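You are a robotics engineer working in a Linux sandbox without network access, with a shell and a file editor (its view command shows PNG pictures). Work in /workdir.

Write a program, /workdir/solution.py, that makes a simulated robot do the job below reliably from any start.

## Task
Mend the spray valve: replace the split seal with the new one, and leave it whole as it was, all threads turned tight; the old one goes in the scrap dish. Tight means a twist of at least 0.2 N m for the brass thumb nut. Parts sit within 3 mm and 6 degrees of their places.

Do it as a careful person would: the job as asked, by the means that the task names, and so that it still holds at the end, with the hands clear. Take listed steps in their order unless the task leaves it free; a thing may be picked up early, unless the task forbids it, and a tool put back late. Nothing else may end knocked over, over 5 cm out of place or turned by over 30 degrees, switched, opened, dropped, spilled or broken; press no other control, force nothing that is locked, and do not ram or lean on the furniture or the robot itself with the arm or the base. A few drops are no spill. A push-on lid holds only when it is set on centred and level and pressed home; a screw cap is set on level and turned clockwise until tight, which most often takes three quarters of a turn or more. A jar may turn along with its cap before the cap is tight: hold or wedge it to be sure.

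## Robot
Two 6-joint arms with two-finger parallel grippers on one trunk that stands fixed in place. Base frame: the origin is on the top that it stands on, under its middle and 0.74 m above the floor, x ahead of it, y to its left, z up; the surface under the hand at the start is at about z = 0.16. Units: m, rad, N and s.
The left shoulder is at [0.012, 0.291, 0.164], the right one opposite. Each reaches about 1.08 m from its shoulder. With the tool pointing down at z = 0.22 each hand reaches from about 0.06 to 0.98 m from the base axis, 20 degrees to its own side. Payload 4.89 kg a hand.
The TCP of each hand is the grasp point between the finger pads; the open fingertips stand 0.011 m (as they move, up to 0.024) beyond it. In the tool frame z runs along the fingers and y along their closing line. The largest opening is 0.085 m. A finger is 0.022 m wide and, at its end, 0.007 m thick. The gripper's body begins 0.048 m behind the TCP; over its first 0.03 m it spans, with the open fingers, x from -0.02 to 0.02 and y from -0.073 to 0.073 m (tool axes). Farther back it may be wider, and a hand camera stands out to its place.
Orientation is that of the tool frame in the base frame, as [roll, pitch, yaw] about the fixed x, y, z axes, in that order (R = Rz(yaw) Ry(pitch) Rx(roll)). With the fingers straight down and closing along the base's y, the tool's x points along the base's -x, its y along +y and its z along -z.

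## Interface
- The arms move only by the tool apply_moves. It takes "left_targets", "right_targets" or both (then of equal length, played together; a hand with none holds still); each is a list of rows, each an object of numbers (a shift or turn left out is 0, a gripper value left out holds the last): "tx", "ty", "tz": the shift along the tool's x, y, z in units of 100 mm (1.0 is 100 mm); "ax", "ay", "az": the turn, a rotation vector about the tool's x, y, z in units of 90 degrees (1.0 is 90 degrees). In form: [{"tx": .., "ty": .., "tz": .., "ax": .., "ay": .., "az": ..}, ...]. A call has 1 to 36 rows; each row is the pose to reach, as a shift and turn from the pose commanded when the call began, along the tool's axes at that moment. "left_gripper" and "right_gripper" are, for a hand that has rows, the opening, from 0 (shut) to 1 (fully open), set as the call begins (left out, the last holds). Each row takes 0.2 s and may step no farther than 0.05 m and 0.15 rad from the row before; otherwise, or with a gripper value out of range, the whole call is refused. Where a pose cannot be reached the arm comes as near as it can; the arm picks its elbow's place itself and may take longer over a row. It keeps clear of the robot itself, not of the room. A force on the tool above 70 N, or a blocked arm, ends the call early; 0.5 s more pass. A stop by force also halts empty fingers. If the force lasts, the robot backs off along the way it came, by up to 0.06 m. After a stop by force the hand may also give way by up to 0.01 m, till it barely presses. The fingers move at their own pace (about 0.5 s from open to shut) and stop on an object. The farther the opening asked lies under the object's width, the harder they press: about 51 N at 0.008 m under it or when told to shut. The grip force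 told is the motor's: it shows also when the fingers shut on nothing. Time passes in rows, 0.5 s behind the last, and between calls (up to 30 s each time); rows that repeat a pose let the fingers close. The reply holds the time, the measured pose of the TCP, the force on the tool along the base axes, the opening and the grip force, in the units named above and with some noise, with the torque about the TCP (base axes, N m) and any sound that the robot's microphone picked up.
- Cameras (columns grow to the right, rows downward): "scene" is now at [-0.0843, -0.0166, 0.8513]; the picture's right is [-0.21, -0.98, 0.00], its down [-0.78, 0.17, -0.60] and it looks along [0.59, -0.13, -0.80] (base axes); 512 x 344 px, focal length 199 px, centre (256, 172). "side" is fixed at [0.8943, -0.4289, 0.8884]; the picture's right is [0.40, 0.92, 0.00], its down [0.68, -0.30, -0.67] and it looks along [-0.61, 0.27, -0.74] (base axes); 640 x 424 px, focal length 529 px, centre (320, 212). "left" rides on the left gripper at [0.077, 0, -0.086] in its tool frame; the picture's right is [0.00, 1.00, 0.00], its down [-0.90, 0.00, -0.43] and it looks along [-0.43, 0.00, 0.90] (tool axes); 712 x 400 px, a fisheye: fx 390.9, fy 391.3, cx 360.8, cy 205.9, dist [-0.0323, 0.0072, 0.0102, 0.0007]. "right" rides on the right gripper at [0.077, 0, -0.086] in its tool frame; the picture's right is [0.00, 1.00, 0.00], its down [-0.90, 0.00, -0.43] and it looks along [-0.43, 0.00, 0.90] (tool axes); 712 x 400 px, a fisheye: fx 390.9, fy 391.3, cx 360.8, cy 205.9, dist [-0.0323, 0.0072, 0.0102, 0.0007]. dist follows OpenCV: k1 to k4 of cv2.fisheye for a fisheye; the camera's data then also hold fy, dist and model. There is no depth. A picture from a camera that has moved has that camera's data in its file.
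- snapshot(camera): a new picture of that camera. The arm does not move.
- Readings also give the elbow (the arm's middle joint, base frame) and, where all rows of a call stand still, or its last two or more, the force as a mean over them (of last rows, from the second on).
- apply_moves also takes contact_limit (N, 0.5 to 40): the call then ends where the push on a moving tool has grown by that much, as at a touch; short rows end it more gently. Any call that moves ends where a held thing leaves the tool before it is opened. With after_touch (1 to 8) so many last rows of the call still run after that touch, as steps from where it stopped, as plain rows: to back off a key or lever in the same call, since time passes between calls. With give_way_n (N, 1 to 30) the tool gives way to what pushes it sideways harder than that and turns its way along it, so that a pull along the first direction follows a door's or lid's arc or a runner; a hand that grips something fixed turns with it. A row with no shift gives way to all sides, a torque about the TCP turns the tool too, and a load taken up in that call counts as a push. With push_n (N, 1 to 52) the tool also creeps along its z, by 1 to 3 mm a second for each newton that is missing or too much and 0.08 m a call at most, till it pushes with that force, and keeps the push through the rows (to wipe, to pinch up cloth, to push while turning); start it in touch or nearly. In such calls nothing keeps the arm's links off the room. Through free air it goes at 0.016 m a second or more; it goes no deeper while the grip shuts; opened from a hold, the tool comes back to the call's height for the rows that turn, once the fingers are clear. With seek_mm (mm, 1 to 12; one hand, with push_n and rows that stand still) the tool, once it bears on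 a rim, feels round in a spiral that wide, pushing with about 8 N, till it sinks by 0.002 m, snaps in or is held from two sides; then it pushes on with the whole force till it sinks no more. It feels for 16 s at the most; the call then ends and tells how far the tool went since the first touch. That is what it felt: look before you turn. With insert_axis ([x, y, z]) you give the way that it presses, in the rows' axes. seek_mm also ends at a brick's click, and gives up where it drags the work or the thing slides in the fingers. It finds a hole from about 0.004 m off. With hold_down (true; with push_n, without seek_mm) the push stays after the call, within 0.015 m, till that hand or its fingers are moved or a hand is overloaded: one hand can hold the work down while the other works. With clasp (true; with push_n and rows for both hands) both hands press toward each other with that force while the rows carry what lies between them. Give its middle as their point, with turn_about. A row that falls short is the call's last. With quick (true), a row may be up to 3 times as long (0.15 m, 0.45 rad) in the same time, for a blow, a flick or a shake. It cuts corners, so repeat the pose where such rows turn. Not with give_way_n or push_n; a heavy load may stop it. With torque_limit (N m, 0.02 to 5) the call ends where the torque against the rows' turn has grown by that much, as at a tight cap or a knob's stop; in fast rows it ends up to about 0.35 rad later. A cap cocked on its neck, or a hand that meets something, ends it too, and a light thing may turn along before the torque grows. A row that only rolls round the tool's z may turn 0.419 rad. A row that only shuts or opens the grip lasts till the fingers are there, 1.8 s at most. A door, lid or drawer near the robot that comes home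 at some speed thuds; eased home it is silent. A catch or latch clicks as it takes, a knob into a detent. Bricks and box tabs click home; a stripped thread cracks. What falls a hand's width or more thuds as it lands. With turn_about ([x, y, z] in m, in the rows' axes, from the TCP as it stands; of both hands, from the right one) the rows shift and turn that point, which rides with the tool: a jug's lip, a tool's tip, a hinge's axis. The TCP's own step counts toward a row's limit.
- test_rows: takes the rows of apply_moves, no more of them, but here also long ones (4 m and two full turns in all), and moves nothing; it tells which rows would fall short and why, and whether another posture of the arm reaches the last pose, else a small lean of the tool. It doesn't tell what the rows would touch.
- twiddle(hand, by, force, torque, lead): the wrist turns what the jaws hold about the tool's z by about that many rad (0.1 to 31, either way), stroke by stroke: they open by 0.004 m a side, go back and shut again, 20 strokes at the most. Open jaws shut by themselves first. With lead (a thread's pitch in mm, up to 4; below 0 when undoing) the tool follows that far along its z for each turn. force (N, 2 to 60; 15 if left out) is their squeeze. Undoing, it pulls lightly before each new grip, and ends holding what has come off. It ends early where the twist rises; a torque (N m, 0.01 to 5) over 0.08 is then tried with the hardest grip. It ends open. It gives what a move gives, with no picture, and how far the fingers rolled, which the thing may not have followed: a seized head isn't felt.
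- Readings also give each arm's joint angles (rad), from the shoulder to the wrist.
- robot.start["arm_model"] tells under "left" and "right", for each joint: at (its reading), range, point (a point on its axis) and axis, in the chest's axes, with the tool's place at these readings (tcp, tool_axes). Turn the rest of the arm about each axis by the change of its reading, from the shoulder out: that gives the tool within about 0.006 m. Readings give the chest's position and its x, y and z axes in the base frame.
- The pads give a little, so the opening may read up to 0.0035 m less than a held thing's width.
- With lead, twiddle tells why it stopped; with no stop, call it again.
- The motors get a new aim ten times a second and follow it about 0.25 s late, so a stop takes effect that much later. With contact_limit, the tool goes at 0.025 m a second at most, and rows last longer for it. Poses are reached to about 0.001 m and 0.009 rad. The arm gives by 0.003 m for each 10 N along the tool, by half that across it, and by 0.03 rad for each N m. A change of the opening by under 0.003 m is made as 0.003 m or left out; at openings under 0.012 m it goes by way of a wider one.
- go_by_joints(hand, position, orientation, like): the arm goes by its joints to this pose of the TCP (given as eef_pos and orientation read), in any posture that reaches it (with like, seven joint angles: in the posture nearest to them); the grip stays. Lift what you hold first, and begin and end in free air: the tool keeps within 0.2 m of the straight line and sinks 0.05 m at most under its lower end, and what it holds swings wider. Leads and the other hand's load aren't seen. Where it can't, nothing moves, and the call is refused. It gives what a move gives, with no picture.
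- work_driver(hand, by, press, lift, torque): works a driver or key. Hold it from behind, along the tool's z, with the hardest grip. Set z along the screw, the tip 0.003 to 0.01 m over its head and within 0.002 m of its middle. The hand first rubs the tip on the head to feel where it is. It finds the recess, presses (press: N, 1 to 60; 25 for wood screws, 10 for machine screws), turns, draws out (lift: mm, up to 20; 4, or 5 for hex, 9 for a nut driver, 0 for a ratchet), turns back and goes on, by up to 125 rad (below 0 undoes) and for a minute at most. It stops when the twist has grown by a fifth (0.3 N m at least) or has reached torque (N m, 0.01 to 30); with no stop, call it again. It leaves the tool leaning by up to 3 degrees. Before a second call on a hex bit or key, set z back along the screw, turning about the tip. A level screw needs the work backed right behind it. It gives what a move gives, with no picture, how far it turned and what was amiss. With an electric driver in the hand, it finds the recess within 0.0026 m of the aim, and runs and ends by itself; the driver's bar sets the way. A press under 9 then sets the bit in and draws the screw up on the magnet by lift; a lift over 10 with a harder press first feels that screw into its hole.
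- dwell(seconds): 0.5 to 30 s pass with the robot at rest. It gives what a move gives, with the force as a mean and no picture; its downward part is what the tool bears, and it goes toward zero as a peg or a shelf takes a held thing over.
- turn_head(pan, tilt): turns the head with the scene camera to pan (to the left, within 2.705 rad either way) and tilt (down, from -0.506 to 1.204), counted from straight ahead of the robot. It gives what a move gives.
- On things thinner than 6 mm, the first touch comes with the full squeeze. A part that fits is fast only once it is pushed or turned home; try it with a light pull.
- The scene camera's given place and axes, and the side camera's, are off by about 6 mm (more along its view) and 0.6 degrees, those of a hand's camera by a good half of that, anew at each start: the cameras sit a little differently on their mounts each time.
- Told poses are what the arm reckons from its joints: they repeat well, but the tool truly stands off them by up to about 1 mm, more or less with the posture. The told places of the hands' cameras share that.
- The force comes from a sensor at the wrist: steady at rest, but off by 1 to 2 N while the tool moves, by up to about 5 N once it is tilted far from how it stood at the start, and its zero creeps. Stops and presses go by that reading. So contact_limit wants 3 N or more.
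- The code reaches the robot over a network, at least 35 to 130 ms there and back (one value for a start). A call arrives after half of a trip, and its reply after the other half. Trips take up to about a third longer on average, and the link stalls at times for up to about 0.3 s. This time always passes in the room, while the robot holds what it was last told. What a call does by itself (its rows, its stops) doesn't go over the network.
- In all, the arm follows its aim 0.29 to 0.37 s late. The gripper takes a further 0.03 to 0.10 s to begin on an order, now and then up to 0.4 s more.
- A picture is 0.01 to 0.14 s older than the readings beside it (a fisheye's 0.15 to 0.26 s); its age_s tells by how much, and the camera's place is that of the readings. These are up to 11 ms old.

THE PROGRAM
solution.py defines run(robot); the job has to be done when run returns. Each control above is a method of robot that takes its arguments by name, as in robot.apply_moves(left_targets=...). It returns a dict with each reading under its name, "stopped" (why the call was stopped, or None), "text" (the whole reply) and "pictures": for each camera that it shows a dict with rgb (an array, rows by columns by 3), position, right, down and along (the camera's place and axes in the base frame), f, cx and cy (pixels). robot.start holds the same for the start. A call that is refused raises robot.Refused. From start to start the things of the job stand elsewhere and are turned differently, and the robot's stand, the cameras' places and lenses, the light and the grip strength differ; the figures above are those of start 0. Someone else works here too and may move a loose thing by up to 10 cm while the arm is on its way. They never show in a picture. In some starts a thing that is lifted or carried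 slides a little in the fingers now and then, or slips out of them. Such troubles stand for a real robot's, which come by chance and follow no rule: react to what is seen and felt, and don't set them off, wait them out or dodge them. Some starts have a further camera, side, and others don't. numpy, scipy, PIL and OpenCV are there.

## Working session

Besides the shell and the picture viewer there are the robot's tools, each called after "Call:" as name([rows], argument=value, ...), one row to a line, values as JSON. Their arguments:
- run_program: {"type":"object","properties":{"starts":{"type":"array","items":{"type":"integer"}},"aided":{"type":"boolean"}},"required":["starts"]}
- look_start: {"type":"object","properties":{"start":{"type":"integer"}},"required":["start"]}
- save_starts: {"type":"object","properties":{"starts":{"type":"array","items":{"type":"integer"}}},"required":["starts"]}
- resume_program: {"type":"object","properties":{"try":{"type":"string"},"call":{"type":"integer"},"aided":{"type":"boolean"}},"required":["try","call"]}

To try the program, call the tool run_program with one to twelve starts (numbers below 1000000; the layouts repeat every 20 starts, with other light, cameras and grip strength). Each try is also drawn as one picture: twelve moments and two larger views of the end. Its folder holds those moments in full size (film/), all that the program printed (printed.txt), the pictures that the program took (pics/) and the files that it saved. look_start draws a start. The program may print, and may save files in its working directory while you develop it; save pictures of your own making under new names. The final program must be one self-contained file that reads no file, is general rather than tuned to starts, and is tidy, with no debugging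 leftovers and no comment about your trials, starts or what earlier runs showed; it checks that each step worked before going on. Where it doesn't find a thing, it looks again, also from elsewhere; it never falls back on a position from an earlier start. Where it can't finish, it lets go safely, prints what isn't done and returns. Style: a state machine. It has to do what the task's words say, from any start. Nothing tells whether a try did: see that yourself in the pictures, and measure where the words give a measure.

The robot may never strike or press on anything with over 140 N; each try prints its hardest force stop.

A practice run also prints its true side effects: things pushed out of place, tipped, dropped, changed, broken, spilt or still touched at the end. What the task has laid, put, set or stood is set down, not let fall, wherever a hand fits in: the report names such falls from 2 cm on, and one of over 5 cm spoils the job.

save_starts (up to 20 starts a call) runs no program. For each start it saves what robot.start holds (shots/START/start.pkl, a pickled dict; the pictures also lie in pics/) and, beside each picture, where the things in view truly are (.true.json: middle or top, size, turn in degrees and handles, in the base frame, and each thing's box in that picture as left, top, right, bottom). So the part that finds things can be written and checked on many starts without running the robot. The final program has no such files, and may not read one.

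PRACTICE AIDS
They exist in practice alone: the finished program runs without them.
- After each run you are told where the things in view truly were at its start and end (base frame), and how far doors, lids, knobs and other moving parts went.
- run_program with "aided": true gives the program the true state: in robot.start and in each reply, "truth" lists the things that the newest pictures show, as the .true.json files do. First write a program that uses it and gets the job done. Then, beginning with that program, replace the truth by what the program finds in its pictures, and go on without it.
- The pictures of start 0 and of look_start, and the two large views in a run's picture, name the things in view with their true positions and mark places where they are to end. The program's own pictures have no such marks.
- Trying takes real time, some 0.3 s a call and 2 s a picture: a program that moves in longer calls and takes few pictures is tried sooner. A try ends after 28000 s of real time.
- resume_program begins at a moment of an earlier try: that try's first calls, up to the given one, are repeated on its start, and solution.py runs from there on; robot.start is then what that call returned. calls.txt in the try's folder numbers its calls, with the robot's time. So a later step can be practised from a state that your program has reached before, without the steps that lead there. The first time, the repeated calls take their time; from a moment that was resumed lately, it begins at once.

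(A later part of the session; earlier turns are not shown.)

```bash
cd /workdir && cat job.py
```

```text
class Goal(Enum):
    ASIDE = "lay aside"
    DISH = "scrap"
    VALVE = "fit"


class State(Enum):
    STOW = auto()
    SURVEY = auto()
    FIND = auto()
    GRASP = auto()
    UNSCREW = auto()
    LAY = auto()
    FIT = auto()
    SCREW = auto()
    RECOVER = auto()
    FINISH = auto()


@dataclass(frozen=True)
class Handling:
    seat: float  # height of the part's middle on the valve
    width: float  # opening of the fingers when they hold it
    squeeze: float  # opening to ask for
    past: float  # how far the fingertips go past its middle


HANDLING = {
    NUT: Handling(0.117, 0.025, 0.012, 0.004),
    FACE: Handling(0.1005, 0.051, 0.047, 0.005),
    DIFFUSER: Handling(0.1035, 0.038, 0.034, 0.0028),
    OLD_SEAL: Handling(0.0945, 0.025, 0.025, 0.003),
    NEW_SEAL: Handling(0.0945, 0.029, 0.029, 0.003),
}
STEPS = (
    (NUT, Goal.ASIDE), (FACE, Goal.ASIDE), (DIFFUSER, Goal.ASIDE), (OLD_SEAL, Goal.DISH),
    (NEW_SEAL, Goal.VALVE), (DIFFUSER, Goal.VALVE), (FACE, Goal.VALVE), (NUT, Goal.VALVE), (OLD_SEAL, Goal.DISH),
)
SOFT = (OLD_SEAL, NEW_SEAL)

BOSS_Z, STUD_Z, STUD_TOP, LOOSE_NUT_Z = 0.0968, 0.1142, 0.119, 0.123
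PITCH, STROKE = 0.001, 5.4
STROKE_RISE = PITCH * STROKE / (2 * np.pi)
TIGHT, FIRM = 0.2, 0.34
SAFE_Z, CLEAR_Z = 0.165, 0.40
LEAN_RANGE = (-0.78, 1.05)
BENCH = (np.array([0.03, -0.55]), np.array([0.52, 0.45]))
PARKING = (np.array([0.12, -0.36]), np.array([0.37, 0.28]))
SURE, LIKELY = 0.6, 0.35
TRIES = 10


def level_distance(a, b):
    return float(np.linalg.norm(a[:2] - b[:2]))


def half_depth(shape, tilt):
    """How far a part that is tilted so much reaches below its middle."""
    return shape.radius * abs(np.sin(tilt)) + shape.height / 2 * abs(np.cos(tilt))


def open_for(shape):
    return 2 * shape.radius + 0.017


def hand_balls(opening):
    """The open hand as balls (x, y, z, radius) in the tool's axes."""
    side, tip = opening / 2, finger_reach(opening)
    finger = [(x, side + 0.004, tip - 0.004, 0.004) for x in (-0.007, 0.007)]
    finger += [(0, side + 0.012, -0.015, 0.012), (0, 0.053, -0.055, 0.02)]
    body = [(0, 0, -0.11, 0.045), (0, 0, -0.2, 0.05), (0, 0, -0.28, 0.07), (0.077, 0, -0.1, 0.035)]
    return np.array(finger + [(x, -y, z, r) for x, y, z, r in finger] + body)


class Mender:
    """The job as a state machine. Each step is find, grasp, lay or fit, and find again to check it."""

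    def __init__(self, robot):
        self.robot = robot
        self.arm, self.idle_arm = Arm(robot, "left"), Arm(robot, "right")
        self.mount = np.zeros(8)
        self.valve = self.handle = self.dish = self.bench_clutter = None
        self.where = {}
        self.stack = [OLD_SEAL, DIFFUSER, FACE, NUT]
        self.threaded, self.tight = True, False
        self.held = self.landmark = None
        self.step, self.tries, self.tried = 0, 0, []

    @property
    def part(self):
        return STEPS[self.step][0]

    @property
    def goal(self):
        return STEPS[self.step][1]

    def run(self):
        state = State.STOW
        while state is not State.FINISH:
            try:
                state = getattr(self, state.name.lower())()
            except (Setback, self.robot.Refused) as trouble:
                print(f"{state.name.lower()} ({self.part.name}): {trouble}")
                self.tries += 1
                state = State.RECOVER if self.tries < TRIES else State.FINISH
        self.finish()

    # ---- states

    def stow(self):
        """Swings the right arm out of the way; the left one does the whole job."""
        for arm in (self.idle_arm, self.arm):
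            arm.go([*arm.pos[:2], CLEAR_Z], lean=0.0, opening=FULL_OPENING)
        self.idle_arm.swing(-2.25, 0.53, CLEAR_Z)
        return State.SURVEY

    def survey(self):
        """Finds the valve, the dish and the new seal, and calibrates the hand camera on the valve."""
        views = self.overview()
        for near, _ in sweep(views, FACE, *BENCH, [HANDLING[FACE].seat], 0.004, count=3):
            close = self.calibrate_at(near)
            if close:
                break
        else:
            raise Setback("the valve is not seen")
        for view in views:
            view.remount(self.mount)
        self.bench_clutter = clutter(views + close, *PARKING, 0.002)
        self.find_handle(views + close)
        self.dish = sweep(views, DISH, *BENCH, [0.015], 0.004)[0][0]
        self.where[NEW_SEAL] = Pose(sweep(views, NEW_SEAL, *BENCH, [0.005, 0.0125], 0.002)[0][0], UP)
        return State.FIND

    def find(self):
        """Looks where the part of this step is, and decides what it needs."""
        pose = self.where[self.part] = self.sight(self.part)
        if self.fulfilled(pose):
            if self.goal is Goal.VALVE:
                self.stack.append(self.part)
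            self.step, self.tries, self.tried = self.step + 1, 0, []
            return State.FIND if self.step < len(STEPS) else State.FINISH
        on_stud = level_distance(pose.centre, self.valve) < 0.004 and pose.centre[2] > 0.11
        if self.part is not NUT or not on_stud:
            return State.GRASP
        if self.goal is Goal.VALVE and (not self.threaded or pose.centre[2] < STUD_TOP + 0.001):
            return State.SCREW
        return State.UNSCREW if self.threaded else State.GRASP

    def grasp(self):
        """Takes the part across its diameter, as it lies, and lifts it."""
        part, pose, arm = self.part, self.where[self.part], self.arm
        pos, yaw, lean, then_lean = self.plan_grasp(part, pose)
        self.tried.append((pose.centre, yaw))
        self.descend_around(pos, yaw, lean, open_for(part))
        if part in self.stack:
            self.stack.remove(part)
        arm.grip(HANDLING[part].squeeze)
        if not self.holds():
            self.landmark = None
            raise Setback("the fingers closed on nothing")
        self.tried.pop()
        self.take(pose)
        if not arm.move(arm.pos + 0.035 * UP, step=0.005, contact_limit=2 * TOUCH):
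            if arm.touched:
                self.let_go()
            raise Setback("it did not come up")
        arm.rise(SAFE_Z + 0.025 * abs(then_lean))
        if abs(then_lean - lean) > 0.01:
            arm.go(lean=then_lean)
        return self.carry_state()

    def unscrew(self):
        """Undoes the nut stroke by stroke until a light pull lifts it."""
        arm, pose = self.arm, self.where[NUT]
        first, last = self.at_nut(pose)
        needed = np.ceil((LOOSE_NUT_Z - pose.centre[2]) / STROKE_RISE)
        pos = arm.pos
        for stroke in range(1, int(needed) + 7):
            arm.go(pos, arm.yaw, opening=0.034)
            arm.go(yaw=first)
            self.grip_nut()
            arm.go(pos + STROKE_RISE * UP, last)
            if stroke > needed and arm.move(arm.pos + 0.006 * UP, step=0.0005, contact_limit=TOUCH):
                self.threaded, self.tight = False, False
                if NUT in self.stack:
                    self.stack.remove(NUT)
                self.where[NUT] = Pose(np.array([*self.valve[:2], LOOSE_NUT_Z]), UP)
                self.take(Pose(self.where[NUT].centre + (0.006 + STROKE_RISE) * UP, UP))
                arm.rise(SAFE_Z, step=0.02)
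                return self.carry_state()
        raise Setback("the nut does not come off")

    def lay(self):
        """Sets the held part down, in the dish if it is scrap and else on a free spot of the bench."""
        part, arm = self.part, self.arm
        if self.goal is Goal.DISH:
            spot, yaw = self.sight_dish(), 0.0
        else:
            spot, yaw = self.plan_parking(part)
        turn = attitude(yaw, arm.lean)
        offset, axis = turn.apply(self.held.centre), turn.apply(self.held.axis)
        bottom = offset[2] - half_depth(part, np.arccos(np.clip(axis[2], -1, 1)))
        arm.go([*(spot[:2] - offset[:2]), arm.pos[2]], yaw)
        self.check_hold()
        if not arm.lower(-bottom - 0.006) or arm.pos[2] + bottom > 0.025:
            self.tried.append((spot, None))
            raise Setback("it did not come to rest on the bench")
        self.where[part] = Pose(arm.pos + offset, axis)
        self.let_go()
        return State.FIND

    def fit(self):
        """Measures the held part and the stud in one picture, and lowers the one over the other."""
        part, arm = self.part, self.arm
        view = self.sight_stud()
        self.check_hold()
        slant = self.measure_held(view)
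        if slant is None:
            return State.LAY
        offset = attitude(arm.yaw, -slant).apply(self.held.centre)
        seat = (LOOSE_NUT_Z if part is NUT else HANDLING[part].seat) - offset[2]
        arm.go([*(self.valve[:2] - offset[:2]), arm.pos[2]], lean=-slant)
        arm.go([*arm.pos[:2], STUD_TOP + part.height / 2 + 0.007 - offset[2]], rest=1)
        if not arm.lower(seat - 0.005):
            raise Setback("the valve is not under it")
        if arm.pos[2] > seat + 0.004 and part not in SOFT:
            arm.move(rest=2, push_n=8, seek_mm=3)
        self.check_hold()
        if arm.pos[2] > seat + (0.012 if part in SOFT else 0.005):
            raise Setback("it does not go over the stud")
        self.where[part] = Pose(arm.pos + offset, UP)
        self.let_go()
        return State.FIND

    def screw(self):
        """Runs the nut down the stud and turns it tight."""
        arm = self.arm
        last, first = self.at_nut(self.where[NUT])
        pos, self.threaded = arm.pos, True
        for _ in range(11):
            arm.go(pos + STROKE_RISE * UP, arm.yaw, opening=0.034)
            arm.go(yaw=first)
            self.grip_nut()
            if not arm.move(pos, last, torque_limit=0.15):
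                break
        else:
            raise Setback("the thread does not take")
        arm.go(pos, arm.yaw, opening=0.034)
        arm.go(yaw=first, rest=2)
        zero, twists = arm.read("wrist_torque")[2], []
        self.grip_nut()
        while max(twists, default=0) < FIRM and sum(twist > TIGHT for twist in twists) < 10 and arm.yaw > last:
            arm.go(yaw=arm.yaw - 0.08, rest=1)
            twists.append(arm.read("wrist_torque")[2] - zero)
        print(f"twists {np.round(twists, 2)}")
        self.tight = max(twists) > 1.25 * TIGHT
        self.where[NUT] = self.seated(NUT)
        if not self.tight:
            raise Setback("the nut does not get tight")
        self.let_go()
        return State.FIND

    def recover(self):
        """Gets the hand back up after a setback, with the part if it still has it."""
        if self.held is not None and self.holds():
            self.arm.rise(SAFE_Z + 0.025 * abs(self.arm.lean), step=0.01)
            return self.carry_state()
        self.let_go(self.held is None)
        return State.FIND if self.dish is not None else State.STOW

    def finish(self):
        """Sets down whatever is still held, takes the hand away and tells what is left undone."""
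        for action in (self.lay, self.let_go) if self.held is not None and self.holds() else (self.let_go,):
            try:
                action()
            except (Setback, self.robot.Refused) as trouble:
                print(f"finish: {trouble}")
        self.arm.move([*self.arm.pos[:2], 0.3], lean=0.0)
        left = [f"{goal.value} the {part.name}" for part, goal in STEPS[self.step: -1] or STEPS[self.step:]]
        print("Not done: " + ", ".join(left) if left else "The valve is mended and the split seal is in the dish.")

    # ---- looking

    def look(self, pos=None, yaw=None, lean=0.0, **options):
        self.arm.go(pos, yaw, lean, rest=2, **options)
        return View(self.robot.snapshot(camera="left")["pictures"]["left"], self.mount)

    def overview(self):
        """Pictures of the whole bench, each part of it from several sides."""
        places = [([0.33, y, 0.25], 0.6) for y in (0.27, 0.07, -0.13, -0.33)]
        places += [([0.33, y, 0.25], 0.1) for y in (-0.33, -0.13, 0.07, 0.27)]
        self.arm.rise(0.25)
        return [self.look(pos, 0.0, lean) for pos, lean in places]

    def calibrate_at(self, near):
        """Calibrates the camera on the spray face, if that is near; gives the pictures taken."""
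        self.mount = np.zeros(8)
        pose, share = face_by_dots(self.look([*near[:2], 0.21], 0.0), near)
        if share < 0.4:
            return None
        near, views, tools = np.array([*pose.centre[:2], near[2]]), [], []
        for z, yaw in zip((0.25, 0.25, 0.25, 0.15, 0.15, 0.15), (1.4, -0.7, -2.8, -2.8, -0.7, 1.4)):
            views.append(self.look([*near[:2], z], yaw))
            tools.append(self.arm.measured)
        found = calibrate(views, tools, near)
        if found is None:
            return None
        self.mount, self.valve = found[0], found[1].centre
        self.where[NUT] = self.seated(NUT)
        return views

    def find_handle(self, views):
        """The way that the valve's blue handle points from its head."""
        angles = np.linspace(-np.pi, np.pi, 72, endpoint=False)
        points = np.array([[[*self.valve[:2], 0.02] + r * heading(a) for r in np.arange(0.05, 0.12, 0.01)] for a in angles])
        blue = [sample(v.likeness("blue"), v.project(points)) * v.shows(v.project(points)) for v in views]
        self.handle = heading(angles[np.mean(blue, axis=(0, 2)).argmax()])

    def seated(self, part):
        return Pose(np.array([*self.valve[:2], HANDLING[part].seat]), UP)

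    def two_views(self, near):
        """Two pictures of a place from above, from different sides and with as little glare as can be had."""
        pos, views = np.array([*near[:2], max(SAFE_Z, near[2] + 0.05)]), []
        self.arm.rise(pos[2])
        for yaw in sorted((-0.65, 0.65, 1.6, -1.95), key=lambda y: abs(y) + 0.1 * abs(y - self.arm.yaw)):
            if len(views) >= 2 and views[1].glare(near) < 0.3:
                break
            if self.crowding(pos, yaw, 0.0, FULL_OPENING) == 0 or abs(yaw) < 1:
                views = sorted([*views, self.look(pos, yaw)], key=lambda view: view.glare(near))
        return views[:2]

    def examine(self, shape, near, within=0.02):
        """The pose of a part that should be near a place, and how well the pictures bear it out."""
        try:
            pose, mark = locate(self.two_views(near), shape, near, within)
        except Setback:
            return None, 0.0
        if shape is not FACE and pose.axis[2] < 0:
            pose = Pose(pose.centre, -pose.axis)
        return pose, mark

    def sight(self, part):
        """Finds a part: first where it was last, then all over the bench."""
        self.arm.grip(open_for(part))
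        if part in self.stack:
            self.sight_valve()
            return self.seated(part)
        last = self.where[part].centre
        best = self.examine(part, last)
        sure = best[1] >= SURE or best[1] >= LIKELY and level_distance(best[0].centre, last) < 0.005
        if not sure and part is OLD_SEAL and self.on_valve(last) and self.landmark:
            self.sight_valve()
            return self.seated(part)
        if not sure:
            places = sweep(self.overview(), part, *BENCH, np.arange(0.005, 0.135, 0.008), 0.002, count=10)
            places = [p for p, strength in places if strength > 0.08 and (p[2] < 0.04 or level_distance(p, self.valve) < 0.17)]
            for place in places[:4]:
                best = max(best, self.examine(part, place), key=lambda found: found[1])
                if best[1] >= SURE:
                    break
        if best[1] < LIKELY:
            raise Setback("it is not seen")
        self.landmark = (part, best[0])
        return best[0]

    def top_of_valve(self):
        """What shows best on the valve as it is now, and its height."""
        for part in (FACE, DIFFUSER):
            if part in self.stack:
                return part, HANDLING[part].seat
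        return BOSS, BOSS_Z

    def track_valve(self, views, near, within):
        """Measures the valve's axis in the pictures. Tells whether it showed."""
        shape, z = self.top_of_valve()
        (centre, _), = sweep(views, shape, near[:2] - within, near[:2] + within, [z], 0.0005, by_dots=True)
        pose = refine(views, shape, Pose(centre, UP), FINE, 2)
        if np.mean([dots_found(view, shape, pose) for view in views]) < 0.45:
            return False
        if level_distance(pose.centre, self.valve) > 0.01:
            self.valve = pose.centre
            self.find_handle(views)
        self.valve, self.landmark = pose.centre, (shape, pose)
        return True

    def sight_valve(self):
        """Finds the valve again: first where it was, then all over the bench."""
        if self.track_valve(self.two_views(self.valve), self.valve, 0.03):
            return
        shape, z = self.top_of_valve()
        for near, _ in sweep(self.overview(), shape, *BENCH, [z], 0.002, count=3):
            if self.track_valve(self.two_views(near), near, 0.03):
                return
        raise Setback("the valve is not seen")

    def sight_stud(self):
        """Measures where the stud is, from beside the valve so that the held part doesn't hide it."""
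        for _ in range(2):
            yaw = min(np.arange(-1.2, 1.3, 0.3), key=lambda y: 0.1 * abs(y) + self.crowding(
                np.array([*self.valve[:2], 0.12]), y, 0.0, FULL_OPENING, beside_valve=False))
            view = self.look([*self.valve[:2], SAFE_Z] + 0.035 * heading(yaw), yaw)
            if self.track_valve([view], self.valve, 0.012):
                if self.landmark[0] is not BOSS:
                    guess = Pose(np.array([*self.valve[:2], STUD_Z]), UP)
                    stud = refine([view], STUD, guess, ((4, True),) + FINE, 2)
                    if level_distance(stud.centre, self.valve) < 0.0012:
                        self.valve = stud.centre
                return view
            self.check_hold()
            self.sight_valve()
        raise Setback("the stud is not seen")

    def sight_dish(self):
        """Finds the dish again: first where it was, then all over the bench."""
        lean = self.arm.lean
        for _ in range(3):
            middle = dish_middle(self.look([*self.dish[:2], 0.23], 0.0, lean), self.dish)
            if middle is not None:
                self.dish = middle
                return middle
            self.dish = sweep(self.overview(), DISH, *BENCH, [0.015], 0.004)[0][0]
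        raise Setback("the dish is not seen")

    def measure_held(self, view):
        """Measures how the part sits in the fingers. Gives its slant there, or None if it needs a new grip."""
        at, turn = self.arm.measured
        guess = Pose(at + turn.apply(self.held.centre), UP)
        if self.part in SOFT:
            pose = refine([view], self.part, guess, COARSE, 2)
            self.held = Pose(turn.inv().apply(pose.centre - at), self.held.axis)
            return 0.0 if level_distance(pose.centre, guess.centre) < 0.008 else None
        pose, mark = fit([view], self.part, guess, 3)
        tilted = fit([view], self.part, pose) if mark > LIKELY else locate([view], self.part, guess.centre, 0.012)
        slant = float(np.arctan2(tilted[0].axis @ heading(self.arm.yaw), tilted[0].axis[2]))
        if abs(slant) < 0.09 and mark > LIKELY:
            slant = 0.0
        else:
            pose, mark = tilted
        if mark < 0.3:
            return None
        self.held = Pose(turn.inv().apply(pose.centre - at), turn.inv().apply(pose.axis))
        return slant if abs(slant) < 0.3 else None

    # ---- judging and planning

    def on_valve(self, point):
        return level_distance(point, self.valve) < 0.035 and point[2] > 0.08

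    def fulfilled(self, pose):
        """Whether the part of this step is where the step wants it."""
        part, centre = self.part, pose.centre
        if self.goal is Goal.ASIDE:
            others = [(s, p) for s, p in self.where.items() if s is not part and s not in self.stack]
            apart = all(level_distance(centre, p.centre) > part.radius + s.radius for s, p in others)
            return apart and centre[2] < 0.04 and level_distance(centre, self.valve) > 0.06
        if self.goal is Goal.DISH:
            return centre[2] < 0.025 and level_distance(centre, self.dish) < 0.03
        off = centre - self.seated(part).centre
        return np.hypot(*off[:2]) < 0.003 and abs(off[2]) < 0.0022 and pose.tilt < 0.1 and (part is not NUT or self.tight)

    def obstacles(self, beside_valve):
        """What the hand has to keep clear of, as upright cylinders (x, y, radius, top)."""
        things = [(*self.arm.base, 0.12, 1.0), (*self.idle_arm.base, 0.12, 1.0), (0.0, 0.0, 0.07, 1.0), (0.0, 0.0, 9.0, -0.01)]
        if beside_valve:
            things += [(*self.valve[:2], 0.028, 0.125), (*self.valve[:2], 0.042, 0.055)]
            things += [(*(self.valve + r * self.handle)[:2], 0.018, 0.05) for r in (0.06, 0.09, 0.12, 0.15)]
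        things += [(*pose.centre[:2], shape.radius, pose.centre[2] + half_depth(shape, pose.tilt))
                   for shape, pose in self.where.items() if shape is not self.part and shape not in self.stack]
        return np.array(things)

    def crowding(self, pos, yaw, lean, opening, beside_valve=True):
        """How much the hand, coming straight down to this pose, would crowd other things; 0 if not."""
        balls, things = hand_balls(opening), self.obstacles(beside_valve)
        points = pos + attitude(yaw, lean).apply(balls[:, :3])
        aside = np.linalg.norm(points[:, None, :2] - things[:, :2], axis=-1) - things[:, 2]
        above = points[:, 2:] - things[:, 3]
        gaps = np.where((aside > 0) & (above > 0), np.hypot(aside, above), np.maximum(aside, above)) - balls[:, 3:]
        leaflet = max(BENCH[1][0] - 0.15, pos[0] + 0.03) + 0.7 * points[:, 2] - points[:, 0] - balls[:, 3]
        return float(np.sum(np.maximum(1 - np.append(gaps, leaflet) / 0.008, 0)))

    def plan_grasp(self, part, pose):
        """The tool's place, yaw and lean for taking the part, and the lean that then rights it."""
        handling, options = HANDLING[part], []
        upside_down = pose.tilt > np.pi / 2
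        if min(pose.tilt, np.pi - pose.tilt) < 0.12:
            yaws, pose = np.arange(-2.88, 1.6, 0.24), Pose(pose.centre, -UP if upside_down else UP)
        else:
            yaws = np.arctan2(pose.axis[1], pose.axis[0]) + np.pi * np.arange(-2, 2)
        for yaw in (y for y in yaws if -3.0 < y < 1.7):
            slant = np.arctan2(pose.axis @ heading(yaw) + 1e-9, pose.axis[2])
            left = 0.0 if abs(slant) < 0.8 else 0.35 if abs(slant) < 1.95 else 1.45
            righting = slant - np.sign(slant) * left
            for lean in [0.0] if pose.tilt == 0 else [righting, *np.linspace(*LEAN_RANGE, 21)]:
                if not all(LEAN_RANGE[0] <= angle <= LEAN_RANGE[1] for angle in (lean, lean - righting)):
                    continue
                room = (half_depth(part, pose.tilt) - 0.0015 - 0.011 * abs(np.sin(lean))) / np.cos(lean)
                past = handling.past if abs(lean - slant) < 0.1 else min(room, handling.past + 0.002)
                pos = pose.centre + attitude(yaw, lean).apply(UP * (past - finger_reach(handling.width)))
                again = sum(np.cos(yaw - y) ** 4 for place, y in self.tried
                            if y is not None and level_distance(place, pose.centre) < 0.01)
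                cost = self.crowding(pos, yaw, lean, open_for(part), not self.on_valve(pose.centre))
                cost += again + 0.1 * abs(yaw) + 0.2 * abs(lean) + 0.5 * abs(lean - righting) + 200 * max(0.002 - past, 0)
                options.append((cost, pos, yaw, lean, lean - righting))
        if not options:
            raise Setback("there is no way to take it")
        return min(options, key=lambda option: option[0])[1:]

    def plan_parking(self, part):
        """A flat, free spot of the bench near the valve, and the yaw for setting the part down there."""
        rough = cv2.filter2D(self.bench_clutter, -1, ring_kernel(0.002, -0.002, part.radius + 0.012, 0.04)[0])[::5, ::5]
        spots = np.stack(np.meshgrid(*(np.arange(n) * 0.01 for n in rough.shape), indexing="ij"), -1) + PARKING[0]
        taken = [(self.valve, 0.11), (self.dish, 0.12), (self.idle_arm.base, 0.22), (np.zeros(2), 0.17)]
        taken += [(self.valve + r * self.handle, 0.085) for r in (0.06, 0.12)]
        taken += [(pose.centre, 0.075) for shape, pose in self.where.items() if shape is not part]
        taken += [(place, 0.05) for place, yaw in self.tried if yaw is None]
        cost = 5 * rough + np.linalg.norm(spots - self.valve[:2], axis=-1)
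        for place, room in taken:
            cost += 30 * np.maximum(room - np.linalg.norm(spots - place[:2], axis=-1), 0)
        options = []
        for index in np.argsort(cost, axis=None)[:60:3]:
            spot = np.array([*spots.reshape(-1, 2)[index], part.height / 2])
            for yaw in np.arange(-2.8, 1.7, 0.4):
                pos = spot - attitude(yaw, self.arm.lean).apply(self.held.centre)
                options.append((cost.flat[index] + 0.1 * abs(yaw) + self.crowding(pos, yaw, self.arm.lean, open_for(part)), spot, yaw))
        return min(options, key=lambda option: option[0])[1:]

    # ---- handling

    def carry_state(self):
        return State.FIT if self.goal is Goal.VALVE and self.held.axis[2] < -0.99 else State.LAY

    def holds(self):
        return self.arm.read("grip_force") > (0.7 if self.part in SOFT else 6) and self.arm.read("grip_width") > 0.018

    def check_hold(self):
        if not self.holds():
            raise Setback("it is no longer in the fingers")

    def take(self, pose):
        at, turn = self.arm.measured
        self.held = Pose(turn.inv().apply(pose.centre - at), turn.inv().apply(pose.axis))

    def let_go(self, open_fingers=True):
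        self.held = None
        if open_fingers:
            self.arm.grip(max(open_for(self.part), self.arm.read("grip_width")) if self.step < len(STEPS) else FULL_OPENING)
        self.arm.rise(SAFE_Z, step=0.025)

    def descend_around(self, pos, yaw, lean, opening):
        """Brings the open fingers down round a part, and makes sure that it is still there."""
        arm = self.arm
        above = max(SAFE_Z + 0.025 * abs(lean), pos[2] + 0.02)
        arm.rise(above, opening=opening)
        arm.go([*pos[:2], above], yaw, lean)
        if arm.lower(pos[2]):
            if arm.pos[2] > pos[2] + 0.0025:
                raise Setback("something is in the way of the fingers")
            arm.go(arm.pos + 0.002 * UP)
        shape, pose = self.landmark
        view = self.look(lean=arm.lean)
        now, mark = max((fit([view], shape, pose, 3, first) for first in (NEARBY, COARSE)), key=lambda found: found[1])
        if mark < 0.15 or level_distance(now.centre, pose.centre) > 0.004:
            self.tried = self.tried[:-1]
            raise Setback("it has been moved")

    def at_nut(self, pose):
        """Brings the open fingers round the nut on the stud; gives the yaws between which the wrist rolls."""
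        handling = HANDLING[NUT]
        z = handling.seat - handling.past + finger_reach(handling.width)
        self.descend_around(np.array([*self.valve[:2], z]), float(np.clip(self.arm.yaw, -1.3, 1.3)), 0.0, open_for(NUT))
        middle = self.arm.yaw - self.arm.wrist
        return middle - STROKE / 2, middle + STROKE / 2

    def grip_nut(self):
        self.arm.grip(0.0)
        if not self.holds():
            raise Setback("the nut is not between the fingers")


def run(robot):
    Mender(robot).run()
```

```bash
cd /workdir && ls runs | tail -30; ls runs/015_start4 runs/016* ; sed -n 1,400p runs/015_start4/log.txt | cut -c1-200 | awk 'NR>=60' | head -150
```

```text
004_start0
005_start0
006_start0
007_start0
008_start0
009_start0
010_start0
011_start0
012_start1
012_start4
013_start15
013_start29
013_start36
013_start8
014_start0
014_start15
014_start8
015_start1
015_start10
015_start11
015_start12
015_start2
015_start29
015_start3
015_start4
015_start5
015_start6
015_start7
015_start9
016_start4
runs/015_start4:
calls.txt
film
film.png
log.pkl
log.txt
pics
printed.txt
solution.py

runs/016_start4:
calls.txt
film
film.png
log.pkl
log.txt
pics
printed.txt
solution.py
304.5  == find new seal call 191
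312.5    examine [284.0 -320.0 5.0] -> [283.4 -312.3 12.6] t0 mark 0.82 true [283.0 -312.0 13.0] t0 pic 197
312.5  == grasp new seal call 197
312.5    plan [283.4 -312.3 33.5] [ 0.  0. -0.]
315.8       200 [282.4 -311.6 33.7] F[0.3, 0.1, 0.6] T0.0 w0.052 g0.2 q1.096  
323.3    close new seal [0.1 -0.0 -0.3] mark 0.76
323.3    close new seal [0.1 -0.0 -0.3] mark 0.76
323.3       203 [282.3 -311.5 33.7] F[0.4, 0.2, 0.2] T-0.01 w0.0293 g1.8 q1.096 1 (left hand): the held thing left  
324.8       204 [282.4 -311.4 68.4] F[0.2, 0.2, -0.3] T-0.01 w0.0293 g1.9 q1.096  
328.5  == fit new seal call 205
330.7    track True [213.9 -128.9 96.8]
330.7    stud [213.9 -128.9 96.8] pic 207
330.7    held [-1.8 0.0 21.1] slant 0.0 w0.0293 g1.8
333.0       210 [212.3 -129.0 115.2] F[0.4, 0.0, 1.6] T0.02 w0.034 g26.6 q1.058 9 (left hand): the force on the too 
337.8  == find new seal call 212
343.9    examine [214.1 -129.0 94.1] -> [213.4 -129.3 94.0] t0 mark 0.48 true [213.0 -129.0 95.0] t0 pic 218
343.9  == find diffuser call 218
358.1    examine [190.4 59.0 2.5] -> [190.3 59.5 4.9] t0 mark 0.96 true [190.0 59.0 5.0] t0 pic 228
358.1  == grasp diffuser call 228
358.1    plan [190.3 59.5 25.1] [ 0.  0. -0.]
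363.6       231 [189.8 59.0 24.9] F[0.3, 0.3, 0.6] T0.0 w0.0552 g0.1 q0.876  
371.3    close diffuser [-0.5 -0.4 -0.2] mark 0.82
371.3    close diffuser [-0.5 -0.4 -0.2] mark 0.82
372.9       235 [189.3 59.1 59.9] F[0.1, 0.4, -0.1] T-0.02 w0.0372 g20.7 q0.876  
376.6  == fit diffuser call 236
378.8    track True [214.0 -128.5 96.8]
378.8    stud [214.0 -128.5 96.8] pic 238
378.8    held [-0.9 0.1 16.4] slant 0.0 w0.0372 g20.2
381.2       241 [212.6 -128.9 119.7] F[0.5, 0.0, 1.4] T0.0 w0.0372 g19.8 q1.068 7 (left hand): the force on the too 
386.3  == find diffuser call 243
392.4    examine [213.5 -128.8 103.3] -> [213.5 -129.0 103.5] t0 mark 0.89 true [213.0 -129.0 104.0] t0 pic 249
392.4  == find spray face call 249
399.2    examine [359.5 -70.1 9.6] -> [359.6 -69.9 10.4] t0 mark 0.89 true [359.0 -70.0 10.0] t0 pic 255
399.2  == grasp spray face call 255
399.2    plan [359.6 -69.9 26.4] [ 0.  0. -0.]
402.6       258 [360.2 -70.5 26.4] F[0.4, 0.4, 0.5] T0.01 w0.0691 g0.1 q0.784  
410.3    close spray face [-0.3 -0.1 -0.1] mark 0.71
410.3    close spray face [-0.3 -0.1 -0.1] mark 0.71
411.6       262 [359.9 -70.1 60.9] F[0.3, 0.0, -0.5] T-0.03 w0.0504 g19.4 q0.784  
415.4  == fit spray face call 263
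417.3    track True [213.7 -128.7 103.5]
417.3    stud [213.9 -128.5 114.2] pic 265
417.3    held [0.9 0.2 17.6] slant 0.0 w0.0504 g19.2
419.8       268 [215.3 -128.9 118.1] F[0.6, -0.1, 2.0] T0.0 w0.0504 g19.6 q1.056 9 (left hand): the force on the too 
424.6  == find spray face call 270
430.7    examine [214.4 -128.7 100.5] -> [214.5 -128.8 100.6] t0 mark 0.80 true [214.0 -129.0 101.0] t0 pic 276
430.7  == find thumb nut call 276
437.5    examine [341.1 -144.1 8.1] -> [341.4 -143.8 6.6] t0 mark 0.42 true [341.0 -144.0 6.0] t180 pic 282
437.5  == grasp thumb nut call 282
437.5    plan [341.4 -143.8 26.8] [ 0.48  0.   -0.  ]
443.0       285 [341.1 -143.6 26.8] F[0.3, 0.3, 0.3] T0.01 w0.0415 g0.1 q1.374  
450.7    close thumb nut [0.5 0.2 -2.1] mark 0.60
450.7    close thumb nut [0.5 0.2 -2.2] mark 0.59
452.0       289 [340.5 -143.4 62.1] F[0.1, 0.2, -0.4] T-0.01 w0.0248 g42.1 q1.374  
455.8  == fit thumb nut call 290
457.7    track True [214.6 -128.9 100.5]
457.7    stud [214.6 -128.9 100.5] pic 292
457.7    held [0.1 -0.2 20.9] slant 0.11 w0.0248 g41.8
460.1       295 [212.2 -128.3 145.5] F[0.7, -0.6, 1.5] T0.01 w0.0248 g41.7 q1.107 3 (left hand): the force on the too 
463.6  == find thumb nut call 297
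469.9    examine [214.4 -128.5 124.7] -> [218.3 -127.3 122.2] t30 mark 0.63 true [218.0 -127.0 122.0] t151 pic 303
469.9  == grasp thumb nut call 303
469.9    plan [227.9 -124.1 139.7] [0.32 0.53 0.  ]
475.9       306 [228.3 -124.3 139.9] F[-1.7, 0.8, 0.2] T0.09 w0.0408 g0.1 q1.093  
479.6    close thumb nut [0.0 -0.2 -1.2] mark 0.52
479.6    close thumb nut [0.0 -0.2 -1.1] mark 0.50
480.9       310 [228.1 -124.0 175.2] F[-1.7, 0.6, -1.0] T0.07 w0.026 g41.9 q1.094  
486.0  == fit thumb nut call 312
487.7    track True [214.5 -128.9 100.5]
487.7    stud [214.5 -128.9 100.5] pic 314
487.7    held [0.6 -0.4 20.8] slant 0.09 w0.026 g41.5
490.1       317 [213.7 -128.7 145.4] F[0.8, 0.3, 1.4] T0.0 w0.026 g41.7 q1.094 3 (left hand): the force on the too 
493.6  == find thumb nut call 319
499.9    examine [215.1 -129.1 124.6] -> [218.3 -128.2 122.0] t29 mark 0.63 true [218.0 -128.0 122.0] t152 pic 325
499.9  == screw thumb nut call 325
503.8       328 [214.0 -128.9 137.3] F[0.6, 0.0, 0.6] T0.0 w0.0415 g0.1 q1.709  
507.1    close thumb nut [-0.6 -0.1 1.2] mark 0.67
507.1    close thumb nut [-0.6 -0.1 1.1] mark 0.67
510.9       334 [213.8 -129.2 138.1] F[-0.4, 0.1, 3.2] T0.01 w0.0248 g42.5 q-2.702  
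520.4       338 [213.7 -128.9 138.2] F[0.2, -0.4, 3.1] T0.01 w0.026 g42.0 q-2.7  
530.2       342 [213.8 -129.2 137.9] F[-0.3, 0.1, 3.1] T0.01 w0.0252 g41.8 q-2.704  
539.6       346 [213.5 -128.5 137.9] F[-2.7, 1.5, 3.5] T0.01 w0.0256 g42.0 q-2.704  
549.5       350 [213.9 -128.7 137.7] F[-2.0, 1.8, 3.2] T0.02 w0.0256 g41.7 q-2.702  
559.4       354 [214.1 -129.0 138.2] F[0.9, 0.4, 3.7] T0.01 w0.0252 g42.1 q-2.704  
568.9       358 [213.9 -129.0 137.7] F[-0.5, 0.1, 3.2] T0.02 w0.026 g42.0 q-2.697  
578.8       362 [214.2 -129.0 137.8] F[0.2, 0.3, 3.0] T0.01 w0.0248 g41.8 q-2.702  
588.2       366 [214.1 -129.0 138.4] F[0.0, 0.6, 3.6] T0.03 w0.026 g42.0 q-2.704  
598.1       370 [214.4 -128.6 138.0] F[-0.3, -0.4, 3.3] T0.04 w0.0256 g41.5 q-2.698  
607.5       374 [214.1 -128.8 137.6] F[-0.2, 0.0, 0.3] T-0.01 w0.0252 g41.6 q-2.697  
611.1 screw (thumb nut): the thread does not take
611.1  == recover thumb nut call 374
613.8  == find thumb nut call 376
624.5    examine [218.3 -128.2 122.0] -> [214.2 -129.0 117.2] t0 mark 0.51 true [214.0 -129.0 117.0] t180 pic 383
624.5  == screw thumb nut call 383
628.3       386 [214.4 -128.7 137.4] F[0.5, 0.5, 0.5] T0.0 w0.0413 g0.1 q1.703  
631.6    close thumb nut [1.1 0.8 -2.7] mark 0.43
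631.6    close thumb nut [2.1 1.3 -3.3] mark 0.36
635.5       392 [213.8 -129.3 138.1] F[-0.4, 0.4, 3.3] T0.03 w0.026 g41.6 q-2.695  
645.0       396 [213.8 -128.4 137.6] F[-2.5, 1.9, 3.4] T0.01 w0.0248 g41.4 q-2.695  
654.9       400 [213.8 -128.6 137.5] F[0.1, 0.2, 0.6] T-0.01 w0.026 g41.8 q-2.695  
664.4       404 [214.3 -128.3 137.6] F[0.3, 0.4, 3.4] T0.0 w0.0252 g41.7 q-2.698  
674.2       408 [213.8 -129.0 137.6] F[0.4, 0.3, 0.2] T-0.01 w0.0256 g41.8 q-2.695  
683.9       412 [213.9 -129.1 138.0] F[0.3, 0.0, 3.0] T0.0 w0.026 g41.8 q-2.693  
693.4       416 [213.7 -128.7 137.7] F[0.7, 0.8, 3.4] T0.01 w0.0248 g41.8 q-2.698  
703.0       420 [214.0 -129.0 137.9] F[-0.1, 0.0, 3.0] T0.0 w0.026 g41.5 q-2.698  
712.5       424 [213.8 -128.9 137.7] F[-0.1, 0.7, 2.6] T0.0 w0.0256 g42.1 q-2.691  
722.0       428 [213.6 -128.9 137.9] F[-0.1, 0.8, 3.1] T0.0 w0.0256 g41.6 q-2.695  
731.4       432 [213.8 -129.0 137.7] F[0.0, 0.7, 2.9] T0.0 w0.026 g41.1 q-2.693  
735.0 screw (thumb nut): the thread does not take
735.0  == recover thumb nut call 432
737.3  == find thumb nut call 434
748.0    examine [214.2 -129.0 117.2] -> [214.4 -129.5 116.6] t0 mark 0.50 true [214.0 -129.0 117.0] t180 pic 441
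748.0  == screw thumb nut call 441
752.1       444 [214.2 -128.5 137.4] F[0.7, 0.0, 0.8] T0.0 w0.0415 g0.0 q1.709  
755.4    close thumb nut [-0.2 0.0 0.3] mark 0.42
755.4    close thumb nut [0.6 1.0 -1.3] mark 0.40
759.3       450 [213.6 -128.9 138.4] F[0.0, 0.7, 2.9] T-0.01 w0.0248 g42.0 q-2.704  
768.7       454 [213.8 -129.2 137.7] F[-0.2, 0.5, 2.8] T0.01 w0.026 g42.1 q-2.698  
778.2       458 [213.5 -129.1 137.9] F[-0.8, 0.5, 3.0] T0.01 w0.0252 g42.0 q-2.7  
787.6       462 [213.7 -128.8 138.0] F[0.0, -0.3, 2.9] T0.02 w0.0256 g42.1 q-2.702  
797.1       466 [213.4 -128.9 137.7] F[-0.3, 0.2, 2.8] T-0.01 w0.0256 g41.0 q-2.705  
806.5       470 [214.2 -128.5 137.8] F[0.3, -0.6, 2.5] T0.0 w0.0252 g41.6 q-2.702  
816.0       474 [214.1 -128.6 137.9] F[0.5, -0.4, 2.9] T0.01 w0.026 g41.9 q-2.7  
825.6       478 [213.8 -128.4 137.5] F[-2.3, 2.0, 3.2] T0.01 w0.0248 g41.8 q-2.7  
835.5       482 [213.7 -128.5 138.0] F[0.2, 0.4, 3.6] T0.02 w0.0256 g41.7 q-2.698  
845.0       486 [214.1 -128.8 137.5] F[0.6, 0.3, 3.0] T0.0 w0.0256 g41.7 q-2.7  
854.5       490 [214.0 -128.5 137.9] F[0.7, 0.2, 2.8] T0.0 w0.0252 g42.3 q-2.705  
858.2 screw (thumb nut): the thread does not take
858.2  == recover thumb nut call 490
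860.5  == find thumb nut call 492
871.4    examine [214.4 -129.5 116.6] -> [214.8 -129.3 116.4] t0 mark 0.47 true [214.0 -129.0 117.0] t180 pic 499
871.4  == screw thumb nut call 499
875.4       502 [214.2 -128.4 137.4] F[0.3, 0.1, 0.5] T0.01 w0.0413 g0.0 q1.707  
878.7    close thumb nut [0.4 0.9 -1.1] mark 0.53
878.7    close thumb nut [0.5 1.0 -1.2] mark 0.53
882.6       508 [213.8 -128.9 137.8] F[0.2, -0.1, 3.3] T0.02 w0.026 g41.7 q-2.7  
892.1       512 [213.5 -128.9 137.7] F[-0.9, 0.0, 2.7] T0.02 w0.0248 g41.6 q-2.695  
901.5       516 [214.2 -128.4 138.1] F[0.0, -0.1, 2.9] T0.01 w0.026 g41.5 q-2.7  
911.0       520 [214.0 -128.8 137.6] F[-0.2, -0.2, 2.8] T0.0 w0.0252 g41.7 q-2.698  
920.4       524 [214.1 -128.7 137.9] F[0.2, 0.0, 2.9] T0.0 w0.0256 g41.7 q-2.7  
929.9       528 [214.0 -128.5 138.0] F[0.9, 0.1, 2.7] T0.02 w0.0256 g41.8 q-2.705  
939.4       532 [213.9 -128.9 137.6] F[0.1, -0.4, 0.3] T-0.01 w0.0248 g41.9 q-2.7  
948.8       536 [214.2 -128.8 137.9] F[0.8, -0.3, 3.0] T0.02 w0.026 g42.3 q-2.702  
958.2       540 [214.1 -128.8 137.4] F[0.3, 0.0, 0.3] T-0.01 w0.0248 g41.6 q-2.704  
967.9       544 [214.2 -128.9 138.0] F[0.7, 0.3, 3.2] T0.0 w0.0256 g41.6 q-2.698  
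977.4       548 [213.7 -128.9 137.8] F[-0.1, 0.9, 2.6] T-0.01 w0.0256 g41.8 q-2.7  
981.0 screw (thumb nut): the thread does not take
981.0  == recover thumb nut call 548
983.3  == find thumb nut call 550
994.2    examine [214.8 -129.3 116.4] -> [214.6 -129.5 116.4] t0 mark 0.46 true [214.0 -129.0 117.0] t180 pic 557
```

```bash
cd /workdir && cat runs/016*/log.txt | cut -c1-260; cat dd.py; cat t_held.py
```

```text
457.7    track True [214.7 -129.1 100.5]
457.7    stud [214.7 -129.1 100.5] pic 292
457.7  held [0.3 -0.6 -21.5] 0.4563121795654297
461.7   true [214.0 -128.0 134.0] t180
461.7       297 [214.2 -128.3 137.8] F[0.2, 0.2, 1.5] T0.01 w0.0248 g41.6 q1.061 5 (left hand): the force on the too 
464.9   true [214.0 -129.0 117.0] t180
464.9       300 [214.4 -128.2 137.8] F[0.5, -0.1, 0.4] T0.0 w0.0248 g41.7 q-2.436  
468.9   true [214.0 -128.0 117.0] t180
468.9       303 [214.4 -128.6 147.2] F[0.7, 0.0, -0.6] T-0.01 w0.0248 g41.5 q-2.436  
472.3  pulled true [214.0 -128.0 126.0] t180
479.6   true [215.0 -129.0 134.0] t180
479.6       312 [214.8 -129.0 146.1] F[-0.5, 1.0, -0.8] T-0.01 w0.0248 g42.1 q1.061 4 (left hand): the force on the too 
482.6   true [215.0 -129.0 126.0] t179
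482.6       315 [213.1 -128.6 137.3] F[0.6, 0.6, 1.8] T-0.02 w0.0248 g41.7 q1.061 3 (left hand): it sank and bears ag {'the left tool went since the first touch': [-0.0013, 0.0001, -0.0004]}
498.5  seek , 0.588]
left joints allow a turn about the tool's z of: [4.014, -1.92]
the left tool went since the first touch: [-0.0013, 0.0001, -0.0004]
chest position: [0.0, -0.0001, 0.1641]
chest axes: [[1.0, 0.0, 0.0], [0.0, 1.0, 0.0], [0.0, 0.0, 1.0]]
head pan, tilt: [-0.248, 1.047]
stopped in row 3 (left hand): it sank and bears again, or is held from two sides; the commanded pose is now the measured one
499.9   true [213.0 -129.0 117.0] t180
499.9       318 [213.1 -128.8 137.3] F[-0.1, 0.6, 0.7] T0.0 w0.0248 g41.4 q-2.433  
504.0   true [213.0 -129.0 117.0] t179
504.0       321 [213.0 -128.7 146.8] F[0.4, 0.1, -0.7] T-0.02 w0.0248 g41.6 q-2.435  
507.4  pulled true [213.0 -129.0 126.0] t179
import pickle,glob,json,cv2,numpy as np
from vision import *
NAMES={'brass thumb nut':NUT,'spray face':FACE,'diffuser':DIFFUSER,'new seal':NEW_SEAL,'split seal':OLD_SEAL}
TN={'thumb nut':'brass thumb nut'}
def load(run):
    L=pickle.load(open(f'runs/{run}/log.pkl','rb'))
    fs=sorted((f for f in glob.glob(f'runs/{run}/pics/*.png') if '/000_' not in f), key=lambda f:int(f.split('/')[-1].split('_')[0]))
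    assert len(L)==len(fs),(len(L),len(fs))
    for l,f in zip(L,fs): l['file']=f; l['run']=run
    return L
def picture(f):
    d=json.load(open(f[:-3]+'json')); d['rgb']=cv2.imread(f)[:,:,::-1].copy(); return d
def view(l,mount=None): return View(picture(l['file']),l['mount'] if mount is None else mount)
def draw(v,shape,pose,R=None,S=280,marks=True,text=None):
    c=v.project(pose.centre); R=R or int(shape.radius/np.linalg.norm(pose.centre-v.eye)*391*1.7+6)
    A=np.array([[S/(2*R),0,S/2-c[0]*S/(2*R)],[0,S/(2*R),S/2-c[1]*S/(2*R)]])
    im=cv2.warpAffine(v.rgb.astype(np.uint8),A,(S,S),flags=cv2.INTER_CUBIC)[:,:,::-1].copy()
    if marks:
      for m,col in ((match_edges(v,shape,pose,1.5,False),(0,255,0)),(match_dots(v,shape,pose,1.5),(255,0,255))):
        p=v.project(pose.centre+m[0]@pose.frame)@A[:,:2].T+A[:,2]
        for q,w in zip(p,m[3]): cv2.circle(im,tuple(np.round(q*16).astype(int)),16,col if w>.3 else (0,0,255),-1,cv2.LINE_AA,4)
    if text: cv2.putText(im,str(text),(3,14),0,.45,(0,0,0),3); cv2.putText(im,str(text),(3,14),0,.45,(255,255,255),1)
    return im
def sheet(ims,out,cols=5):
    while len(ims)%cols: ims.append(ims[0]*0)
    cv2.imwrite(out,np.vstack([np.hstack(ims[i:i+cols]) for i in range(0,len(ims),cols)]))
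def pairs(L):
    out=[]
    for a,b in zip(L,L[1:]):
        if 'two_views' in a['tag'] and 'two_views' in b['tag'] and b['call']-a['call']<=3 and np.linalg.norm(a['at']-b['at'])<.003 and not (out and out[-1][1] is a): out.append((a,b))
    return out
from dd import *
import sys,glob
runs=[r[5:] for r in sorted(glob.glob('runs/015_*'))]+['014_start0','014_start15']
def held_cases(part):
  for run in runs:
    n=0
    for l in load(run):
        T=l['truth'].get(TN.get(part,part))
        if l['part']==part and 'sight_stud' in l['tag'][:2] and T and n<1:
            n+=1; yield run,l,view(l),np.array(T['centre']),T
if __name__=='__main__':
  import dataclasses
  C=list(held_cases('thumb nut'))
  for R,K,B in ((.0121,0,.0035),(.0117,0,.0039),(.0117,.0007,.0035),(.0117,.0007,.0038),(.0119,.0005,.0036),(.0115,.001,.0036)):
    sh=dataclasses.replace(NUT,radius=R,knurl=K,bore=B); o=[]
    for run,l,v,c,T in C:
        p,s=locate([v],sh,c+[.0005,.0005,.001],.006); o.append([*(p.centre-c)*1e3,np.degrees(p.tilt),s])
    o=np.array(o); print(R,K,B,np.round(o.mean(0),2),np.round(o.std(0),2),np.round(o[:,3]),np.round(o[:,4].min(),2))
  for part in ('diffuser','spray face'):
    o=[]
    for run,l,v,c,T in held_cases(part):
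        p,s=locate([v],NAMES[part],c+[.0005,.0005,.001],.006); o.append([*(p.centre-c)*1e3,np.degrees(p.tilt),s])
    o=np.array(o); print(part,np.round(o.mean(0),2),np.round(o.std(0),2),np.round(o[:,3]),np.round(o[:,4].min(),2))
  o=[]
  for run,l,v,c,T in held_cases('new seal'):
        c=np.array([*(l['at'][:2]-.035*np.array([np.cos(l['ori'][2]+np.pi),np.sin(l['ori'][2]+np.pi)])),.0968])
        (centre,st),=sweep([v],BOSS,c[:2]-.012,c[:2]+.012,[.0968],.0005,by_dots=True)
        p=refine([v],BOSS,Pose(centre,UP),FINE,2); print(run,round(dots_found(v,BOSS,p),2),np.round((p.centre-c)*1e3,1))
```

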